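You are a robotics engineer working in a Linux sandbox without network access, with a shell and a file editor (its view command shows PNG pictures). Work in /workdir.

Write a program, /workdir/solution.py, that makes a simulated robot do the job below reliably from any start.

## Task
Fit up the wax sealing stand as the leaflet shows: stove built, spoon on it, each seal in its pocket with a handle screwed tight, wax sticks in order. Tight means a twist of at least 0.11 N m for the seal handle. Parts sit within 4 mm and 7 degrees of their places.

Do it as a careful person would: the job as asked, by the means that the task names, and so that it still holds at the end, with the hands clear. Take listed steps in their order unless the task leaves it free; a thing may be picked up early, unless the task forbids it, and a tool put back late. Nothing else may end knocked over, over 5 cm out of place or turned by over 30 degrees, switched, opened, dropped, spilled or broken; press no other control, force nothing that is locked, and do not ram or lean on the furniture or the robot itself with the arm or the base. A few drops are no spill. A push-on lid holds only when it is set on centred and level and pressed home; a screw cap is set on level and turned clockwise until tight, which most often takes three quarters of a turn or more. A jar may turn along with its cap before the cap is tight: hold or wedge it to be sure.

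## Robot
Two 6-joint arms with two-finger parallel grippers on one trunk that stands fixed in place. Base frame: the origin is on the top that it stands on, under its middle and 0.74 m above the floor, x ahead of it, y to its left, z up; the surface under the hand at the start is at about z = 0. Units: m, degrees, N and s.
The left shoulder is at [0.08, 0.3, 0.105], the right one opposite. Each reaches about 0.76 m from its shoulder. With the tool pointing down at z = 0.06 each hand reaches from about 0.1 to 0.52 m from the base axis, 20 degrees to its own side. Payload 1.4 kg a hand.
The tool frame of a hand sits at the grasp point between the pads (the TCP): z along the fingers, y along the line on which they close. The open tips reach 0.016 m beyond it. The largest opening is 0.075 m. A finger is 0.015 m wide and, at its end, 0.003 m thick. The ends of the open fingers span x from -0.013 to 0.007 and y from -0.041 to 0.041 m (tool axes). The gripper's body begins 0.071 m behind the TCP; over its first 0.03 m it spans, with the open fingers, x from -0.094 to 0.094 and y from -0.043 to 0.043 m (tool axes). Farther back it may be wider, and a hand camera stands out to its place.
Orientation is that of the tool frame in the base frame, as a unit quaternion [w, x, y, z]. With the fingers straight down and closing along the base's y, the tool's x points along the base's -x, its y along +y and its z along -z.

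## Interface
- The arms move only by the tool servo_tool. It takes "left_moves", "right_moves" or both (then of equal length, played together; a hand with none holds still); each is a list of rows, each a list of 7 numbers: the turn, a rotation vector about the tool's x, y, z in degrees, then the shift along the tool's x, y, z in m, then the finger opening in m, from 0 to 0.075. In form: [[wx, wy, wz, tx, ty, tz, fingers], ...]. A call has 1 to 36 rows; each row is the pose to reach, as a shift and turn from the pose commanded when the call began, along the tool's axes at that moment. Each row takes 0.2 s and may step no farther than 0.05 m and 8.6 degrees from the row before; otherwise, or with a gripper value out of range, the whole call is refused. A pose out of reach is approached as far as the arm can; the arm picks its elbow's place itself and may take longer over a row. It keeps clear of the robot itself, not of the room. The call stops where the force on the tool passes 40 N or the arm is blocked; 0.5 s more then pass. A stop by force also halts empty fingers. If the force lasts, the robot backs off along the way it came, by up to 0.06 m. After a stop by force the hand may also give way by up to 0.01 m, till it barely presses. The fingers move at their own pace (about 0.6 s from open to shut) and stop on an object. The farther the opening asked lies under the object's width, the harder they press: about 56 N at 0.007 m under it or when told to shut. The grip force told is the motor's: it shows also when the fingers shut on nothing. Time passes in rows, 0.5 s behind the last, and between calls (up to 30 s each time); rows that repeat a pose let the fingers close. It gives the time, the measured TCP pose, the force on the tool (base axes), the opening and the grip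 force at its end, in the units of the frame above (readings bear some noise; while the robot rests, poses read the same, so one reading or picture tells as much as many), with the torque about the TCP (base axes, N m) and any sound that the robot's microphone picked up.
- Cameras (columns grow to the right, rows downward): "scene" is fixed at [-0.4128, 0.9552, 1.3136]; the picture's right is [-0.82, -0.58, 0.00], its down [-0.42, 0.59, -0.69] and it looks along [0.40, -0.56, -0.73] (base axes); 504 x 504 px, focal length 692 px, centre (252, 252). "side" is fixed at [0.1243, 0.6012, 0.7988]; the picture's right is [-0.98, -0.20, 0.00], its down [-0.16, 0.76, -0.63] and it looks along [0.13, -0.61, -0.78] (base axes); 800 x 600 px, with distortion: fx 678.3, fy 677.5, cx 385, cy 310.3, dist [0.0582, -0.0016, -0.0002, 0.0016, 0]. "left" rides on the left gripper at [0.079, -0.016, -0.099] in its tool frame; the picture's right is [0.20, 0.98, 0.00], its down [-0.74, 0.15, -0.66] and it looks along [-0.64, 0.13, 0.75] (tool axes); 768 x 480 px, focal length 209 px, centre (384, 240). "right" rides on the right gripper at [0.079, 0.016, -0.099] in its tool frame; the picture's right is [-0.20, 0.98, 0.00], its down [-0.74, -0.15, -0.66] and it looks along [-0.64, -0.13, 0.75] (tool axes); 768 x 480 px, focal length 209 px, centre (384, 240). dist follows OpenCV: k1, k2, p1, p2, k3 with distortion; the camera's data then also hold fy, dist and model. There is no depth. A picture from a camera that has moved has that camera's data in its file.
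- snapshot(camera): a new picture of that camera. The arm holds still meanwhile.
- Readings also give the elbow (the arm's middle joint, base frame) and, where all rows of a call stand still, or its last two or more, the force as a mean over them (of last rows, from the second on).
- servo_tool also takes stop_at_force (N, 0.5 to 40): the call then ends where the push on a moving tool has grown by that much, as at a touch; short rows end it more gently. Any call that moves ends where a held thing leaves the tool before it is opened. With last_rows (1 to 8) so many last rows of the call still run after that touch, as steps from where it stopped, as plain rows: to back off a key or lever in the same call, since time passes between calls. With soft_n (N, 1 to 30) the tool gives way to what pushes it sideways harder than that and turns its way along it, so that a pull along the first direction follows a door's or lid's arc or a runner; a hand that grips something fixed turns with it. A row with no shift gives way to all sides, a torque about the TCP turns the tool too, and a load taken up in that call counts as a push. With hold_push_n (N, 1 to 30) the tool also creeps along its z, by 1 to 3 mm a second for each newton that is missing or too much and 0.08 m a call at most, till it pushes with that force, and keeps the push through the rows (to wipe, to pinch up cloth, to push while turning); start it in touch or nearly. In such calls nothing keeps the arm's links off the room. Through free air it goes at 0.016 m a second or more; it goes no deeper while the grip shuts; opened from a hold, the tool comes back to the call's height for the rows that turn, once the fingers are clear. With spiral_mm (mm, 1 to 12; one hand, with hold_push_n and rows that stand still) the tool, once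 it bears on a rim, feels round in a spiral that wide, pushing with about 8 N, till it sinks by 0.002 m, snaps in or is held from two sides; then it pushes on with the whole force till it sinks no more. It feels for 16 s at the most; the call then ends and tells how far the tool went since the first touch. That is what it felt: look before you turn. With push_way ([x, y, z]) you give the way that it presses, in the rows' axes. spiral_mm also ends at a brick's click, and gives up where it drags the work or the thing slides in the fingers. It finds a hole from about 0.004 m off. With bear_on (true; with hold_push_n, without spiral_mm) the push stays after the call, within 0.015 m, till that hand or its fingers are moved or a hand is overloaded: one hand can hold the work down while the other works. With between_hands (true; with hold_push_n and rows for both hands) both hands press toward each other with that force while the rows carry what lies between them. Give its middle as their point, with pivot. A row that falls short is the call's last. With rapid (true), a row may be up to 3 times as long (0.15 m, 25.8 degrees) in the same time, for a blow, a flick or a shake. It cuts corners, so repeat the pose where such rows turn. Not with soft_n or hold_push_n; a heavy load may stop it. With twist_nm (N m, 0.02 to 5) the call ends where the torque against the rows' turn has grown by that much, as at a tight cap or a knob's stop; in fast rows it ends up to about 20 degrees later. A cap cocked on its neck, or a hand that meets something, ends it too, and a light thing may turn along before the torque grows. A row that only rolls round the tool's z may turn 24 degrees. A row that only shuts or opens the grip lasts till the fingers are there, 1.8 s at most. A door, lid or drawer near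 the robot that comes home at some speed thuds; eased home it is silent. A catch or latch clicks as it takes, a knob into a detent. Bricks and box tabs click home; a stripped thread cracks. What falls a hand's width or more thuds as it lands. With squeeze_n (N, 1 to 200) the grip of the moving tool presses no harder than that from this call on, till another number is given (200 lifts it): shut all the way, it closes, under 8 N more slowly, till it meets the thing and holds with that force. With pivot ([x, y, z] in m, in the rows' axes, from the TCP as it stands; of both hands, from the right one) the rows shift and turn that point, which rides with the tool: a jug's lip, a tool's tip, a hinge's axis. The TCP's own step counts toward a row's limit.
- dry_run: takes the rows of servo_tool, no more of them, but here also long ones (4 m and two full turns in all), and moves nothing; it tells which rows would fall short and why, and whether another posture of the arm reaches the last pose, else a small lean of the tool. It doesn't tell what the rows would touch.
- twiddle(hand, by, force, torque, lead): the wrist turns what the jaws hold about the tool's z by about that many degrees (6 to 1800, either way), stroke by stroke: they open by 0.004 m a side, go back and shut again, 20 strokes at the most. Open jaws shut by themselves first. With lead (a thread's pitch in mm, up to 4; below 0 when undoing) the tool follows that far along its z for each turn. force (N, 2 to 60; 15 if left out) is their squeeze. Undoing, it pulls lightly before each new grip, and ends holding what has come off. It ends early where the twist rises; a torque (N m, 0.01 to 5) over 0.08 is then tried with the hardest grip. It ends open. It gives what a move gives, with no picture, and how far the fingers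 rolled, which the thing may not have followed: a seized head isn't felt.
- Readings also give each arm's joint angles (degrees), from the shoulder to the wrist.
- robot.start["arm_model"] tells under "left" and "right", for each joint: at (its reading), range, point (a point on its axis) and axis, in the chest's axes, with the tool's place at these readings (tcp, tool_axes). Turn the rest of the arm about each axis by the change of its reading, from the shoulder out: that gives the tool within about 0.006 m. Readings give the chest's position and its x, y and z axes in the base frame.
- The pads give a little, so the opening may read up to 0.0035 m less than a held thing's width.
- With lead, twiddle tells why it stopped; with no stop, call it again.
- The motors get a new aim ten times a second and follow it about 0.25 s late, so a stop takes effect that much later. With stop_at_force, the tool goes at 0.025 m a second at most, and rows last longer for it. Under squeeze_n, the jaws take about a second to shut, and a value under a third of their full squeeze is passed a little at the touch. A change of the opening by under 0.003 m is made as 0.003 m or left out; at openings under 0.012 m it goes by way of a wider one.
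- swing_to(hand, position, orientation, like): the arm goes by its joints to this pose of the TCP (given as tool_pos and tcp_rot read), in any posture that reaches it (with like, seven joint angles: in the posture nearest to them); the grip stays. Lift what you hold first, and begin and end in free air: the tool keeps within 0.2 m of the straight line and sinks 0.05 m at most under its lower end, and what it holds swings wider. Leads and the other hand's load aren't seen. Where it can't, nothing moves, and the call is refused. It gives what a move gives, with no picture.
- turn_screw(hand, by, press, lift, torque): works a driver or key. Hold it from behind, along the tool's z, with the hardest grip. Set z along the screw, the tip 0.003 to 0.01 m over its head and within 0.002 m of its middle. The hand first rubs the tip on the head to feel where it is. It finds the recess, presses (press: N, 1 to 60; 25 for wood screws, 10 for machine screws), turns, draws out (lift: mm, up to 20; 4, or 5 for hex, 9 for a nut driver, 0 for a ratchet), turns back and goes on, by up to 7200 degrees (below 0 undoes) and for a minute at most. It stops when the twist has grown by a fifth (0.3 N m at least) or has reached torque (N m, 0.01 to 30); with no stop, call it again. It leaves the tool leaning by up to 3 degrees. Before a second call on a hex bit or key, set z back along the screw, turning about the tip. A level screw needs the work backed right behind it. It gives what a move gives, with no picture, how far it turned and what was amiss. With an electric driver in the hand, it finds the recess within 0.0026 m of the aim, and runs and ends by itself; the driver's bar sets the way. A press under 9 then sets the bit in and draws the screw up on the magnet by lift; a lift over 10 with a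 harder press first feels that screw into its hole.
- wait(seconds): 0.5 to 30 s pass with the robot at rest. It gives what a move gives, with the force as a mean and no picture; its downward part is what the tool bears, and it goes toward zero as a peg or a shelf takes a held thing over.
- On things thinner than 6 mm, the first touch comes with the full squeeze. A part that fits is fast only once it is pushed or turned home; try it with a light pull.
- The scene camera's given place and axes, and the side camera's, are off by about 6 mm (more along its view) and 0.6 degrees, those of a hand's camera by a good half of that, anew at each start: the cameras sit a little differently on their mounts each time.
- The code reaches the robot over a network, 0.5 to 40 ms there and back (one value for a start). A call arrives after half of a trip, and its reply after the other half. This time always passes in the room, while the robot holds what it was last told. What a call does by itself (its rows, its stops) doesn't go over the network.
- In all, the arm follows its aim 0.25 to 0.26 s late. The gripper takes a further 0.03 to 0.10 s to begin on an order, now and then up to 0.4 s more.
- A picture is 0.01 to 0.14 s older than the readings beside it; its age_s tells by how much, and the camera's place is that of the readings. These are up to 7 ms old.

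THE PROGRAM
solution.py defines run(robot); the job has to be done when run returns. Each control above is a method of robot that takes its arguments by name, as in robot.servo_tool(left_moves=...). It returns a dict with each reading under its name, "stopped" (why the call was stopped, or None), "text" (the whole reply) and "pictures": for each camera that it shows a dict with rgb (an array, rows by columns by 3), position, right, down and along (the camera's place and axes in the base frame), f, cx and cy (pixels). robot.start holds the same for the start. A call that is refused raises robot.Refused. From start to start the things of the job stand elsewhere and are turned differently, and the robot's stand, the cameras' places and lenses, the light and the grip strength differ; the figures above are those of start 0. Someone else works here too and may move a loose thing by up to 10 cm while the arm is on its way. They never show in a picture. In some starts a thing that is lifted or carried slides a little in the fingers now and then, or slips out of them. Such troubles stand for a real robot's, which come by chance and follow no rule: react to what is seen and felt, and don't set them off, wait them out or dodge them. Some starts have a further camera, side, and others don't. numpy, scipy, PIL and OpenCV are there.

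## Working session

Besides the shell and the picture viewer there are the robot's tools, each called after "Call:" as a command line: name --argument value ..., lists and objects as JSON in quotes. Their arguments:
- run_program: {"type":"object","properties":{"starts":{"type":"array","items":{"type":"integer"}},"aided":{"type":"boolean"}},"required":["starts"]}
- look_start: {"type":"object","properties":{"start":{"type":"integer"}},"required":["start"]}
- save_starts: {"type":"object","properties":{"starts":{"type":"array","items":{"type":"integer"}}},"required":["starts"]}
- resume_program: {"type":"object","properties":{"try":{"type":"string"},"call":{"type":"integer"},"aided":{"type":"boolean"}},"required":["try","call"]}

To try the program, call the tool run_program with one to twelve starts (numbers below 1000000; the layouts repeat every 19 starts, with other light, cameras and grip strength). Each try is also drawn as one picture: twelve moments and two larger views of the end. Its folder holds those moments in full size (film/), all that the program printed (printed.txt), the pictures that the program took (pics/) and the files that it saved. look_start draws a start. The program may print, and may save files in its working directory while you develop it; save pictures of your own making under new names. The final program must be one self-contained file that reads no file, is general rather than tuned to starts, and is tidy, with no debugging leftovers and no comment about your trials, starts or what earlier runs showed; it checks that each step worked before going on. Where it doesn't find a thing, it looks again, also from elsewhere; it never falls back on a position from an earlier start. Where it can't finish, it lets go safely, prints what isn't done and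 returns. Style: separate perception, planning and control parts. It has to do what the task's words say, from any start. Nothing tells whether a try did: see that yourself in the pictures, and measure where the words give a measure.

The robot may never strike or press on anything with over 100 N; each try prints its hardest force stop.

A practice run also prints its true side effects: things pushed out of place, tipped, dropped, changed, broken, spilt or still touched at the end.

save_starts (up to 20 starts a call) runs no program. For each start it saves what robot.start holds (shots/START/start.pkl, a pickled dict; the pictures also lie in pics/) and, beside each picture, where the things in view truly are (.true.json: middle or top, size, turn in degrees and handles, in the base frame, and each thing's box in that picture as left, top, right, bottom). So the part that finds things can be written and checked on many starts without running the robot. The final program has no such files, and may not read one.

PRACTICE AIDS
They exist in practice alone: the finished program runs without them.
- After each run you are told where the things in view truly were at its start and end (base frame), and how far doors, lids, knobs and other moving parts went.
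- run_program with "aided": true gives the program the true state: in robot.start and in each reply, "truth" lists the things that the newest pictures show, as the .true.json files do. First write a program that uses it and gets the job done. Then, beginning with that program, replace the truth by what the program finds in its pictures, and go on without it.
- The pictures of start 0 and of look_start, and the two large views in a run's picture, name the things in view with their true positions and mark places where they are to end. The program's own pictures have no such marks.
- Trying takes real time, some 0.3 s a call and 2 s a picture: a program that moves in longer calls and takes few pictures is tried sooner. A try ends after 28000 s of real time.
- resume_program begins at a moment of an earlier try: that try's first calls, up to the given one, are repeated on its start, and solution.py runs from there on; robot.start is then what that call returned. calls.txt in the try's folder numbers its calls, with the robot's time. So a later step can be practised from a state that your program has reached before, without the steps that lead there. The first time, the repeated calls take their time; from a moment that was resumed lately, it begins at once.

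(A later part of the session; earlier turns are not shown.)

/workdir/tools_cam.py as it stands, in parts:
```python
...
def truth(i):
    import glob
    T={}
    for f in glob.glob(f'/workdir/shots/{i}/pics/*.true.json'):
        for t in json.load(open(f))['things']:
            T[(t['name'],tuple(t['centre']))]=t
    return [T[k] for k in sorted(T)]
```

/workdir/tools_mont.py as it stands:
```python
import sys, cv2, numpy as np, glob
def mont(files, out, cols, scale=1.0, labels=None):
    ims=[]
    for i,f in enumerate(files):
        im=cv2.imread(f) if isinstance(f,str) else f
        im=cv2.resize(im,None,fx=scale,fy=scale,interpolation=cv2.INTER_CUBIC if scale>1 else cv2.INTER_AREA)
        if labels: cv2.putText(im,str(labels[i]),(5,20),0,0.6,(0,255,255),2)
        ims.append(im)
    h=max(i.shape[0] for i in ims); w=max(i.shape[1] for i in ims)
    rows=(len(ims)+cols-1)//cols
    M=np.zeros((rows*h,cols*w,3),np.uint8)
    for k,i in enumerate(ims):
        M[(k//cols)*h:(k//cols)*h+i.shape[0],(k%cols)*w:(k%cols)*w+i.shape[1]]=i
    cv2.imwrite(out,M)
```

View /workdir/start0/pics/000_side.png

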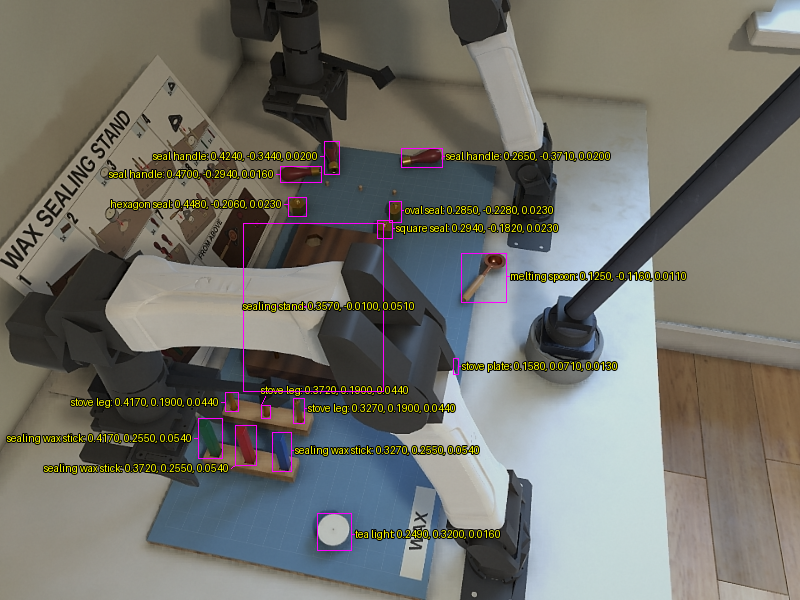

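```bash
cd /workdir; cat solution.py; cat tools_cam.py; python -c "
from tools_cam import *
import numpy as np
for i in (0,):
    T=truth(i)
    for t in (T if isinstance(T,list) else T.values()): print(t)
"; cat runs/008_start0/printed.txt | tail -20; ls runs runs/008_start0
```

```text
import sys; sys.path.insert(0,'/workdir')
from xp import *
@wrapped
def run(robot):
    lm=Landmarks(); a=Arm(robot,'left',lm); anchor(a)
    rng=np.random.default_rng(1)
    a.grip(.03)
    lx=-.03;hole=(STOVE+TRIPOD)[2]
    G=tool_pose([lx,.2,.062],rad(-10),rad(20))
    a.line(shifted(G,[0,0,.06]),step=.03); settle(a,shifted(G,[0,0,.035]),.002,2); settle(a,G)
    r=a.grip(0,40);a.look()
    held=inv(a.tool)@frame([lx,.2,.009]);pt=held[:3,3]
    a.line(shifted(G,[0,0,.035]),shifted(G,[0,0,.06]))
    az=heading(hole-a.calibration.state[:2]);home=frame([*hole,STAND_TOP],spin(Z,az-rad(-10)))
    a.line(shifted(home@inv(held),[0,0,.04]));a.look()
    # annealing test
    for k in range(8):
        T=shifted(home@inv(held),np.r_[rng.normal(size=2)*.003,.02]);a.line(T);e0=gap(a.tool,T)
        q=a.calibration.joints_for(T)[0];b=a.lag(q)*[1,1,-1,1,1,1];aims=[]
        for i,amp in enumerate([1.6,1.45,1.3,1.2,1.1,1.0,.9,.8,.7]): aims+=[q+b*amp*(-1)**i]*2
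        a.send(aims+[q]);a.slack=a.slack*0;e1=gap(a.tool,T);dq=deg(a.joints-q);a.look()
        say('anneal',fmt(e0),'|',fmt(e1),np.round(dq*100),'|',fmt(gap(a.tool,T)))
    for trial in range(16):
        th=rad([10,15][trial//8]);ua=az+np.pi/2*(trial%4);u=np.r_[np.cos(ua),np.sin(ua),0];v=np.cross(Z,u)
        N,F=(2.5,2.5) if trial%8<4 else (4,4)
        err=v*.001*(1 if rng.random()<.5 else -1)
        def P(du,z,t): return frame(home[:3,3]+u*du+Z*z+err,rot(v*t)@home[:3,:3])@inv(held)
        def rep(n,look=True):
            if look:a.look()
            g=gap(a.tool@held,home);say('   ',n,np.array([g[:3]@u,g[:3]@v,g[2]])*1e3,deg(np.array([g[3:]@v,g[3:]@u,g[5]])),a.force)
        try:
            a.line(P(-.002,.006,th));a.look();a.line(P(-.002,.004,th));say('trial',trial,deg(th),trial%4,N,F,err@v*1e3);rep('hover')
            s0=(a.tool,0*Z);s1=(P(-.002,0,th),0*Z);s2=(P(-.002,0,th),-N*Z);s3=(P(.001,-.001,th),-N*Z+F*u);s4=(P(.001,-.003,0),-N*Z+F*u*.5);s5=(P(0,-.01,0),-N*Z)
            a.press(ramp(s0,s1,2)+ramp(s1,s2,2)[1:],pt);rep('touch')
            a.press(ramp(s2,s3,6),pt);rep('slide')
            a.press(ramp(s3,s4,6),pt);rep('up   ')
            a.press(ramp(s4,s5,4),pt);rep('down ')
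            T=a.tool;a.press(ramp((T,-N*Z),(T,0*Z),2)+ramp((T,0*Z),(shifted(T,[0,0,.02]),0*Z),4)[1:],pt)
            a.line(P(0,.02,0));a.look();say('    truth',truth(robot,'stove leg',a.tool[:3,3]),fmt(gap(a.tool@held,home)))
        except Trouble as e: say('trial',trial,e)
import numpy as np, cv2, json, pickle
def project(cam, P):
    P=np.atleast_2d(np.asarray(P,float))
    d=P-np.array(cam['position'])
    x=d@np.array(cam['right']); y=d@np.array(cam['down']); z=d@np.array(cam['along'])
    x=x/z;y=y/z
    if 'dist' in cam and cam['dist'] is not None:
        k1,k2,p1,p2,k3=cam['dist']; r2=x*x+y*y
        k=1+k1*r2+k2*r2**2+k3*r2**3
        x,y=x*k+2*p1*x*y+p2*(r2+2*x*x), y*k+p1*(r2+2*y*y)+2*p2*x*y
    return np.stack([cam['f']*x+cam['cx'], cam.get('fy',cam['f'])*y+cam['cy']],-1)
def ortho(cam, img, o, ex, ey, w, h):
    u,v=np.meshgrid(np.arange(w),np.arange(h))
    P=np.array(o)+u[...,None]*np.array(ex)+v[...,None]*np.array(ey)
    q=project(cam,P.reshape(-1,3)).reshape(h,w,2).astype(np.float32)
    return cv2.remap(img,q[...,0]-0.5,q[...,1]-0.5,cv2.INTER_CUBIC)
def truth(i):
    import glob
    T={}
    for f in glob.glob(f'/workdir/shots/{i}/pics/*.true.json'):
        for t in json.load(open(f))['things']:
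            T[(t['name'],tuple(t['centre']))]=t
    return [T[k] for k in sorted(T)]
{'name': 'hexagon seal', 'centre': [0.448, -0.206, 0.023], 'size': [0.029, 0.025, 0.027], 'yaw': 130.0, 'tilt': 0, 'foot_top_z': [0.009, 0.036]}
{'name': 'melting spoon', 'centre': [0.125, -0.116, 0.011], 'size': [0.119, 0.034, 0.018], 'yaw': -111.0, 'tilt': 2, 'foot_top_z': [-0.001, 0.023]}
{'name': 'oval seal', 'centre': [0.285, -0.228, 0.023], 'size': [0.033, 0.02, 0.027], 'yaw': 86.0, 'tilt': 0, 'foot_top_z': [0.009, 0.036]}
{'name': 'seal handle', 'centre': [0.265, -0.371, 0.02], 'size': [0.026, 0.026, 0.071], 'yaw': -54.0, 'tilt': 84, 'foot_top_z': [0.0, 0.041]}
{'name': 'seal handle', 'centre': [0.424, -0.344, 0.02], 'size': [0.026, 0.026, 0.071], 'yaw': 30.0, 'tilt': 85, 'foot_top_z': [0.0, 0.041]}
{'name': 'seal handle', 'centre': [0.47, -0.294, 0.016], 'size': [0.026, 0.026, 0.071], 'yaw': -48.0, 'tilt': 97, 'foot_top_z': [-0.004, 0.035]}
{'name': 'sealing stand', 'centre': [0.357, -0.01, 0.051], 'size': [0.28, 0.136, 0.084], 'yaw': -90.0, 'tilt': 0, 'foot_top_z': [0.009, 0.093], 'box': [0, 0, 206, 155]}
{'name': 'sealing wax stick', 'centre': [0.327, 0.255, 0.054], 'size': [0.011, 0.011, 0.09], 'yaw': -90.0, 'tilt': 0, 'foot_top_z': [0.009, 0.099], 'box': [315, 36, 360, 76]}
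{'name': 'sealing wax stick', 'centre': [0.372, 0.255, 0.054], 'size': [0.011, 0.011, 0.09], 'yaw': -90.0, 'tilt': 0, 'foot_top_z': [0.009, 0.099], 'box': [314, 114, 352, 170]}
{'name': 'sealing wax stick', 'centre': [0.417, 0.255, 0.054], 'size': [0.011, 0.011, 0.09], 'yaw': -90.0, 'tilt': 0, 'foot_top_z': [0.009, 0.099], 'box': [319, 167, 346, 228]}
{'name': 'square seal', 'centre': [0.294, -0.182, 0.023], 'size': [0.022, 0.022, 0.027], 'yaw': 8.0, 'tilt': 0, 'foot_top_z': [0.009, 0.036]}
{'name': 'stove leg', 'centre': [0.327, 0.19, 0.044], 'size': [0.008, 0.008, 0.069], 'yaw': -90.0, 'tilt': 0, 'foot_top_z': [0.009, 0.078], 'box': [187, 0, 255, 29]}
{'name': 'stove leg', 'centre': [0.372, 0.19, 0.044], 'size': [0.008, 0.008, 0.069], 'yaw': -90.0, 'tilt': 0, 'foot_top_z': [0.009, 0.078], 'box': [218, 95, 266, 124]}
{'name': 'stove leg', 'centre': [0.417, 0.19, 0.044], 'size': [0.008, 0.008, 0.069], 'yaw': -90.0, 'tilt': 0, 'foot_top_z': [0.009, 0.078], 'box': [236, 153, 273, 188]}
{'name': 'stove plate', 'centre': [0.158, 0.071, 0.013], 'size': [0.055, 0.061, 0.008], 'yaw': -123.0, 'tilt': 0, 'foot_top_z': [0.009, 0.017]}
{'name': 'tea light', 'centre': [0.249, 0.32, 0.016], 'size': [0.038, 0.038, 0.014], 'yaw': -78.0, 'tilt': 0, 'foot_top_z': [0.009, 0.024]}
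runs:
002_start13
003_start0
004_start0
004_start1
005_start0
005_start1
005_start14
005_start6
006_start0
006_start1
006_start14
006_start6
007_start0
007_start14
008_start0
008_start14

runs/008_start0:
calls.txt
film
film.png
log.pkl
my.txt
pics
printed.txt
solution.py
```

```bash
cd /workdir; sed -n 1,200p shp.py | cut -c1-220; cat mkds.py; python - <<'E'
from tools_cam import *
for i in range(19):
    T=truth(i);S=np.array([t['centre'] for t in T if t['name']=='sealing stand'][0])*[1,1,0]
    s=f'{i:2d} {S[:2]} '
    for t in T:
        if 'leg' in t['name'] or 'stick' in t['name'] or 'stand' in t['name']: continue
        c=(np.array(t['centre'])-S)*1e3
        on=-225<c[0]<105 and abs(c[1])<380
        s+=f"{t['name'][:2] if 'handle' not in t['name'] else 'H'}({c[0]:.0f},{c[1]:.0f}){'' if on else '*'} "
    print(s)
E
```

```text
from main import *
import pickle,sys
from tools_mont import mont
np.set_printoptions(suppress=True,precision=2,linewidth=200)
D=pickle.load(open('tmp/ds.pkl','rb'))
def pic(d):
    p=Picture(d['data'],d['mount'],d['opening']);p.pose=d['pose'];return p
ALONGX=frame(rotation=spin(Y,np.pi/2))
def rtri(r,rho): return np.vstack([c+rho*np.c_[np.cos(t),np.sin(t)] for c in ring(r,count=3,start=rad(-90)) for t in [heading(c)+rad(np.linspace(-60,60,5))]])
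def stud(p): return lathe([(p[-3],p[-1]),(p[-2],p[-1])],count=12)
HZ=np.array([12.2,18,26,36,46,55,62,67.5])*1e-3
M={
 'square seal':(lambda p:Shape(prism(rectangle(p[0]),0,p[1]),stud(p)),[11,18,27,3]),
 'hexagon seal':(lambda p:Shape(prism(ring(p[0],count=6),0,p[1]),stud(p)),[14.5,18,27,3]),
 'oval seal':(lambda p:Shape(prism(ring(p[0],p[1]),0,p[2]),stud(p)),[16.5,10,18,27,3]),
 'tea light':(lambda p:Shape(lathe([(0,p[0]),(p[1],p[0])],count=28)),[19,14]),
 'stove leg':(lambda p:Shape(lathe([(0,p[0]),(p[1],p[0])],count=16),lathe([(p[1],p[2]),(p[3],p[2]),(p[4],p[5])],count=12)),[4,60,2,64,69,.7]),
 'sealing wax stick':(lambda p:Shape(prism(rectangle(p[0]),0,p[1])),[5.5,90]),
 'stove plate':(lambda p:Shape(prism(rtri(p[0],p[1]),0,p[2],marks=[(at_height(ring(p[3]),p[2]),1)]+[(at_height(ring(p[4],count=8)+c,p[2]),1) for c in ring(p[5],count=3,start=rad(-90))])),[26.5,7.5,8,12.5,2.7,26.5]),
 'seal handle':(lambda p:Shape(lathe([(0,p[0]),(p[1],p[0])],marks=[(at_height(ring(p[2],count=10),0),-1)]),lathe([(p[1],p[3])]+list(zip(HZ[1:],p[4:11]))+[(p[11],p[12])])),[7.5,12,3.5,6.2,5.5,7,10,12.3,13,11.8,8.5,71,4]),
 'melting spoon':(lambda p:Shape(lathe([(0,p[0]),(p[1]/2,p[11]),(p[1],p[2])]),lathe([(p[1],p[3]),(p[1]+.0015,p[3])],marks=[(at_height(ring(p[4]),p[1]+.0015),1)]),prism(rectangle((p[6]-.015)/2,p[5])+[(p[6]+.015)/2,0],p[1]
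}
def draw(shape,pose,p,size=150,r=None):
    pts,dr=shape.outline(carry(inv(pose),p.pose[:3,3]));px=p.project(carry(pose,pts));c=(px.max(0)+px.min(0))/2;r=np.ptp(px,axis=0).max()/2+8;s=size/r
    A=np.array([[s,0,size-s*c[0]],[0,s,size-s*c[1]]]);im=cv2.warpAffine(np.clip(p.rgb,0,255).astype(np.uint8)[...,::-1].copy(),A,(2*size,2*size),flags=cv2.INTER_CUBIC)
    for q in (px-c)*s+size: cv2.circle(im,tuple(int(v) for v in q),1,(0,255,0),-1)
    return im
if __name__=='__main__':
  ims=[]
  for name in sys.argv[1:]:
    make,p0=M[name];p0=np.array(p0)*1e-3;p=p0.copy();shape=make(p);objs={}
    for d in D:
        for t in d['truth']:
            if t['name']==name:
                c=t['centre'];loc=(c-d['pose'][:3,3])@d['pose'][:3,:3];px=208.7*loc[:2]/loc[2]+[384,240]
                if loc[2]>0 and 25<px[0]<740 and 20<px[1]<(195 if 200<px[0]<570 else 400): objs.setdefault((d['run'],)+tuple(np.round(c[:2]/.008)),[t,[]])[1].append((np.linalg.norm(loc),id(d),d))
    O=[]
    for k,(t,ds) in objs.items():
        if len(ds)<3: continue
        views=[(q,q.pose) for q in [pic(d) for _,_,d in sorted(ds)[:7]]];mid=(shape.corners.max(0)+shape.corners.min(0))/2
        if name=='seal handle': Rs=[spin(Z,a)@spin(Y,rad(85)) for a in rad(np.arange(0,360,10))]
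        elif name=='melting spoon': Rs=[spin(Z,rad(t['yaw']+a)) for a in(0,180)]
        else: Rs=[spin(Z,rad(t['yaw']+a)) for a in ((0,90,180,270) if 'plate' in name else (0,))]
        lying=name in('seal handle','melting spoon','stove plate')
        fs=[fit_shape(shape,frame(t['centre']-R@mid,R),doubt([.002]*3,[6 if lying else .5]*2+[6],lever=R@mid),views[:3],reaches=(4,2)) for R in Rs]
        f=max(fs,key=lambda f:f.support);O.append([t,views,f.pose,k,mid])
    for it in range(6):
        shape=make(p);dsh=[]
        for e in np.eye(len(p)):
            h=2e-6;s2=make(p+h*e)
            if len(s2.points)!=len(shape.points): h=-h;s2=make(p+h*e)
            dsh.append((s2.points-shape.points)/h if len(s2.points)==len(shape.points) else 0*shape.points)
        dsh=np.array(dsh);H=np.eye(len(p))/.002**2;g=H@(p-p0);key={tuple(q):i for i,q in enumerate(shape.points)}
        for o in O:
            t,views,pose,k,mid=o;flat=t['tilt']==0;cov=doubt([.003,.003,.0003 if flat else .003],[.2 if flat else 5]*2+[5])
            if flat: pose=frame([*pose[:2,3],t['foot_top_z'][0]],spin(Z,heading(pose[:3,0])))
            f=fit_shape(shape,pose,cov,views,reaches=(3,2) if it<3 else (1.5,));o[2]=pose=f.pose
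            if it==5: print('  ',k[0],'n',f.count,'sup %.2f'%f.support,'err',(carry(pose,mid)-t['centre'])*1e3,'yaw %.0f %.0f'%(deg(heading(pose[:3,0])),t['yaw']),'tilt %.0f'%deg(angle_between(pose[:3,2],Z)),t['tilt'])
            if f.support<.35: continue
            J=[];E=[];W=[]
            for q,cam in views:
                pts,seen,nm,st=match_edges(shape,pose,q,cam,3 if it<3 else 1.5,())
                if not len(pts): continue
                e,s=q.misfit(cam,carry(pose,pts),seen,nm);s=-s[:,:3];ix=[key[tuple(x)] for x in pts]
                J.append(np.c_[np.einsum('kni,ni->nk',dsh[:,ix],s@pose[:3,:3]),s,np.cross(pts@pose[:3,:3].T,s)]);E.append(e);W.append(robust_weights(e,1 if it<3 else .6)*(st>.08))
            J=np.vstack(J);E=np.concatenate(E);W=np.concatenate(W);n=len(p);A=(J.T*W)@J;b=(J.T*W)@E;C=np.linalg.inv(A[n:,n:]+np.linalg.inv(cov)*20)
            H+=A[:n,:n]-A[:n,n:]@C@A[n:,:n];g+=b[:n]-A[:n,n:]@C@b[n:]
        p=p-np.linalg.solve(H,g)
    print(name,p*1e3)
    ims+=[draw(shape,o[2],v[0]) for o in O[:3] for v in o[1][:2]][:5]
  mont(ims,'tmp/a.png',5)
from main import *
import pickle
lm=Landmarks();D=[]
for run in ['005_start0','005_start1','005_start6','005_start14']:
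    L=pickle.load(open(f'runs/{run}/log.pkl','rb'));am,out=pickle.load(open(f'tmp/loc_{run}.pkl','rb'))
    mounts={}
    for h in('left','right'):
        s=L[0][2];K=Kinematics(am[h],s['chest position']);axes=np.transpose([s['pictures'][h][k] for k in('right','down','along')])
        m=frame([0.0789,0.016 if h=='right' else -0.016,-0.0991],rot(rotvec(K.tool[:3,:3].T@axes)))
        ps=[Picture(L[o['j']][2]['pictures'][h],m,.075) for o in out if o['h']==h and o['r'][h+'_opening']>.074][:4];mounts[h]=fit_mount(ps,m)
    for o in out:
        h=o['h'];r=L[o['j']][2];p=Picture(r['pictures'][h],mounts[h],o['r'][h+'_opening'])
        pose,info,c=lm.locate(p,o['T'],np.diag([.001]*3+[.005]*3)**2)
        if c[0]+c[1]<25 or c.sum()<100: continue
        D.append(dict(run=run,h=h,data=r['pictures'][h],mount=mounts[h],opening=p.opening,pose=pose,truth=[dict(t,centre=np.array(t['centre'])-o['S']) for t in r['truth']]))
print(len(D));pickle.dump(D,open('tmp/ds.pkl','wb'))
 0 [ 0.357 -0.01 ] he(91,-196) me(-232,-106)* ov(-72,-218) H(-92,-361) H(67,-334) H(113,-284)* sq(-63,-172) st(-199,81) te(-108,330) 
 1 [0.407 0.04 ] he(-50,-180) me(-121,140) ov(-98,-192) H(-83,-244) H(-41,-226) H(-9,-325) sq(85,-215) st(-238,15)* te(-163,258) 
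 2 [0.407 0.04 ] he(-114,-121) me(-208,193) ov(-56,-183) H(-84,-329) H(-39,-240) H(-11,-306) sq(68,-176) st(-136,-202) te(-126,251) 
 3 [ 0.407 -0.06 ] he(-96,-18) me(-147,-58) ov(-107,-148) H(-66,-351) H(0,-335) H(15,-255) sq(94,-222) st(-215,-82) te(-224,184) 
 4 [0.407 0.04 ] he(80,-174) me(-146,140) ov(-108,-39) H(-91,-279) H(12,-369) H(73,-351) sq(-107,-176) st(-176,34) te(-175,331) 
 5 [ 0.407 -0.06 ] he(87,-219) me(-181,176) ov(-110,-70) H(-68,-361) H(129,-246)* H(151,-295)* sq(7,-185) st(-217,49) te(-197,282) 
 6 [ 0.357 -0.06 ] he(92,-214) me(-166,130) ov(-83,-200) H(-57,-327) H(-18,-225) H(11,-340) sq(96,-49) st(-212,-49) te(-127,-7) 
 7 [0.407 0.04 ] he(42,-175) me(-215,20) ov(-108,-164) H(-90,-316) H(-8,-359) H(40,-293) sq(95,-159) st(-202,-142) te(-183,203) 
 8 [0.407 0.04 ] he(-113,-130) me(-226,-112)* ov(80,-191) H(-72,-263) H(17,-226) H(83,-333) sq(-89,-215) st(-208,19) te(-190,118) 
 9 [ 0.357 -0.01 ] he(84,-211) me(-172,-52) ov(-82,-206) H(-35,-237) H(-16,-318) H(53,-307) sq(21,-181) st(-239,119)* te(-210,253) 
10 [ 0.407 -0.01 ] he(56,-170) me(-221,173) ov(-104,-141) H(-53,-326) H(54,-300) H(108,-324)* sq(-82,-217) st(-238,-50)* te(-107,320) 
11 [ 0.407 -0.01 ] he(48,-189) me(-237,101)* ov(-92,-211) H(-37,-353) H(59,-363) H(102,-315) sq(0,-200) st(-150,-300) te(-118,211) 
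12 [ 0.357 -0.11 ] he(60,-200) me(-187,280) ov(-83,-188) H(-13,-260) H(-11,-341) H(113,-249)* sq(-32,-167) st(-234,121)* te(-127,173) Traceback (most recent call last):
  File "<stdin>", line 3, in <module>
IndexError: list index out of range
```

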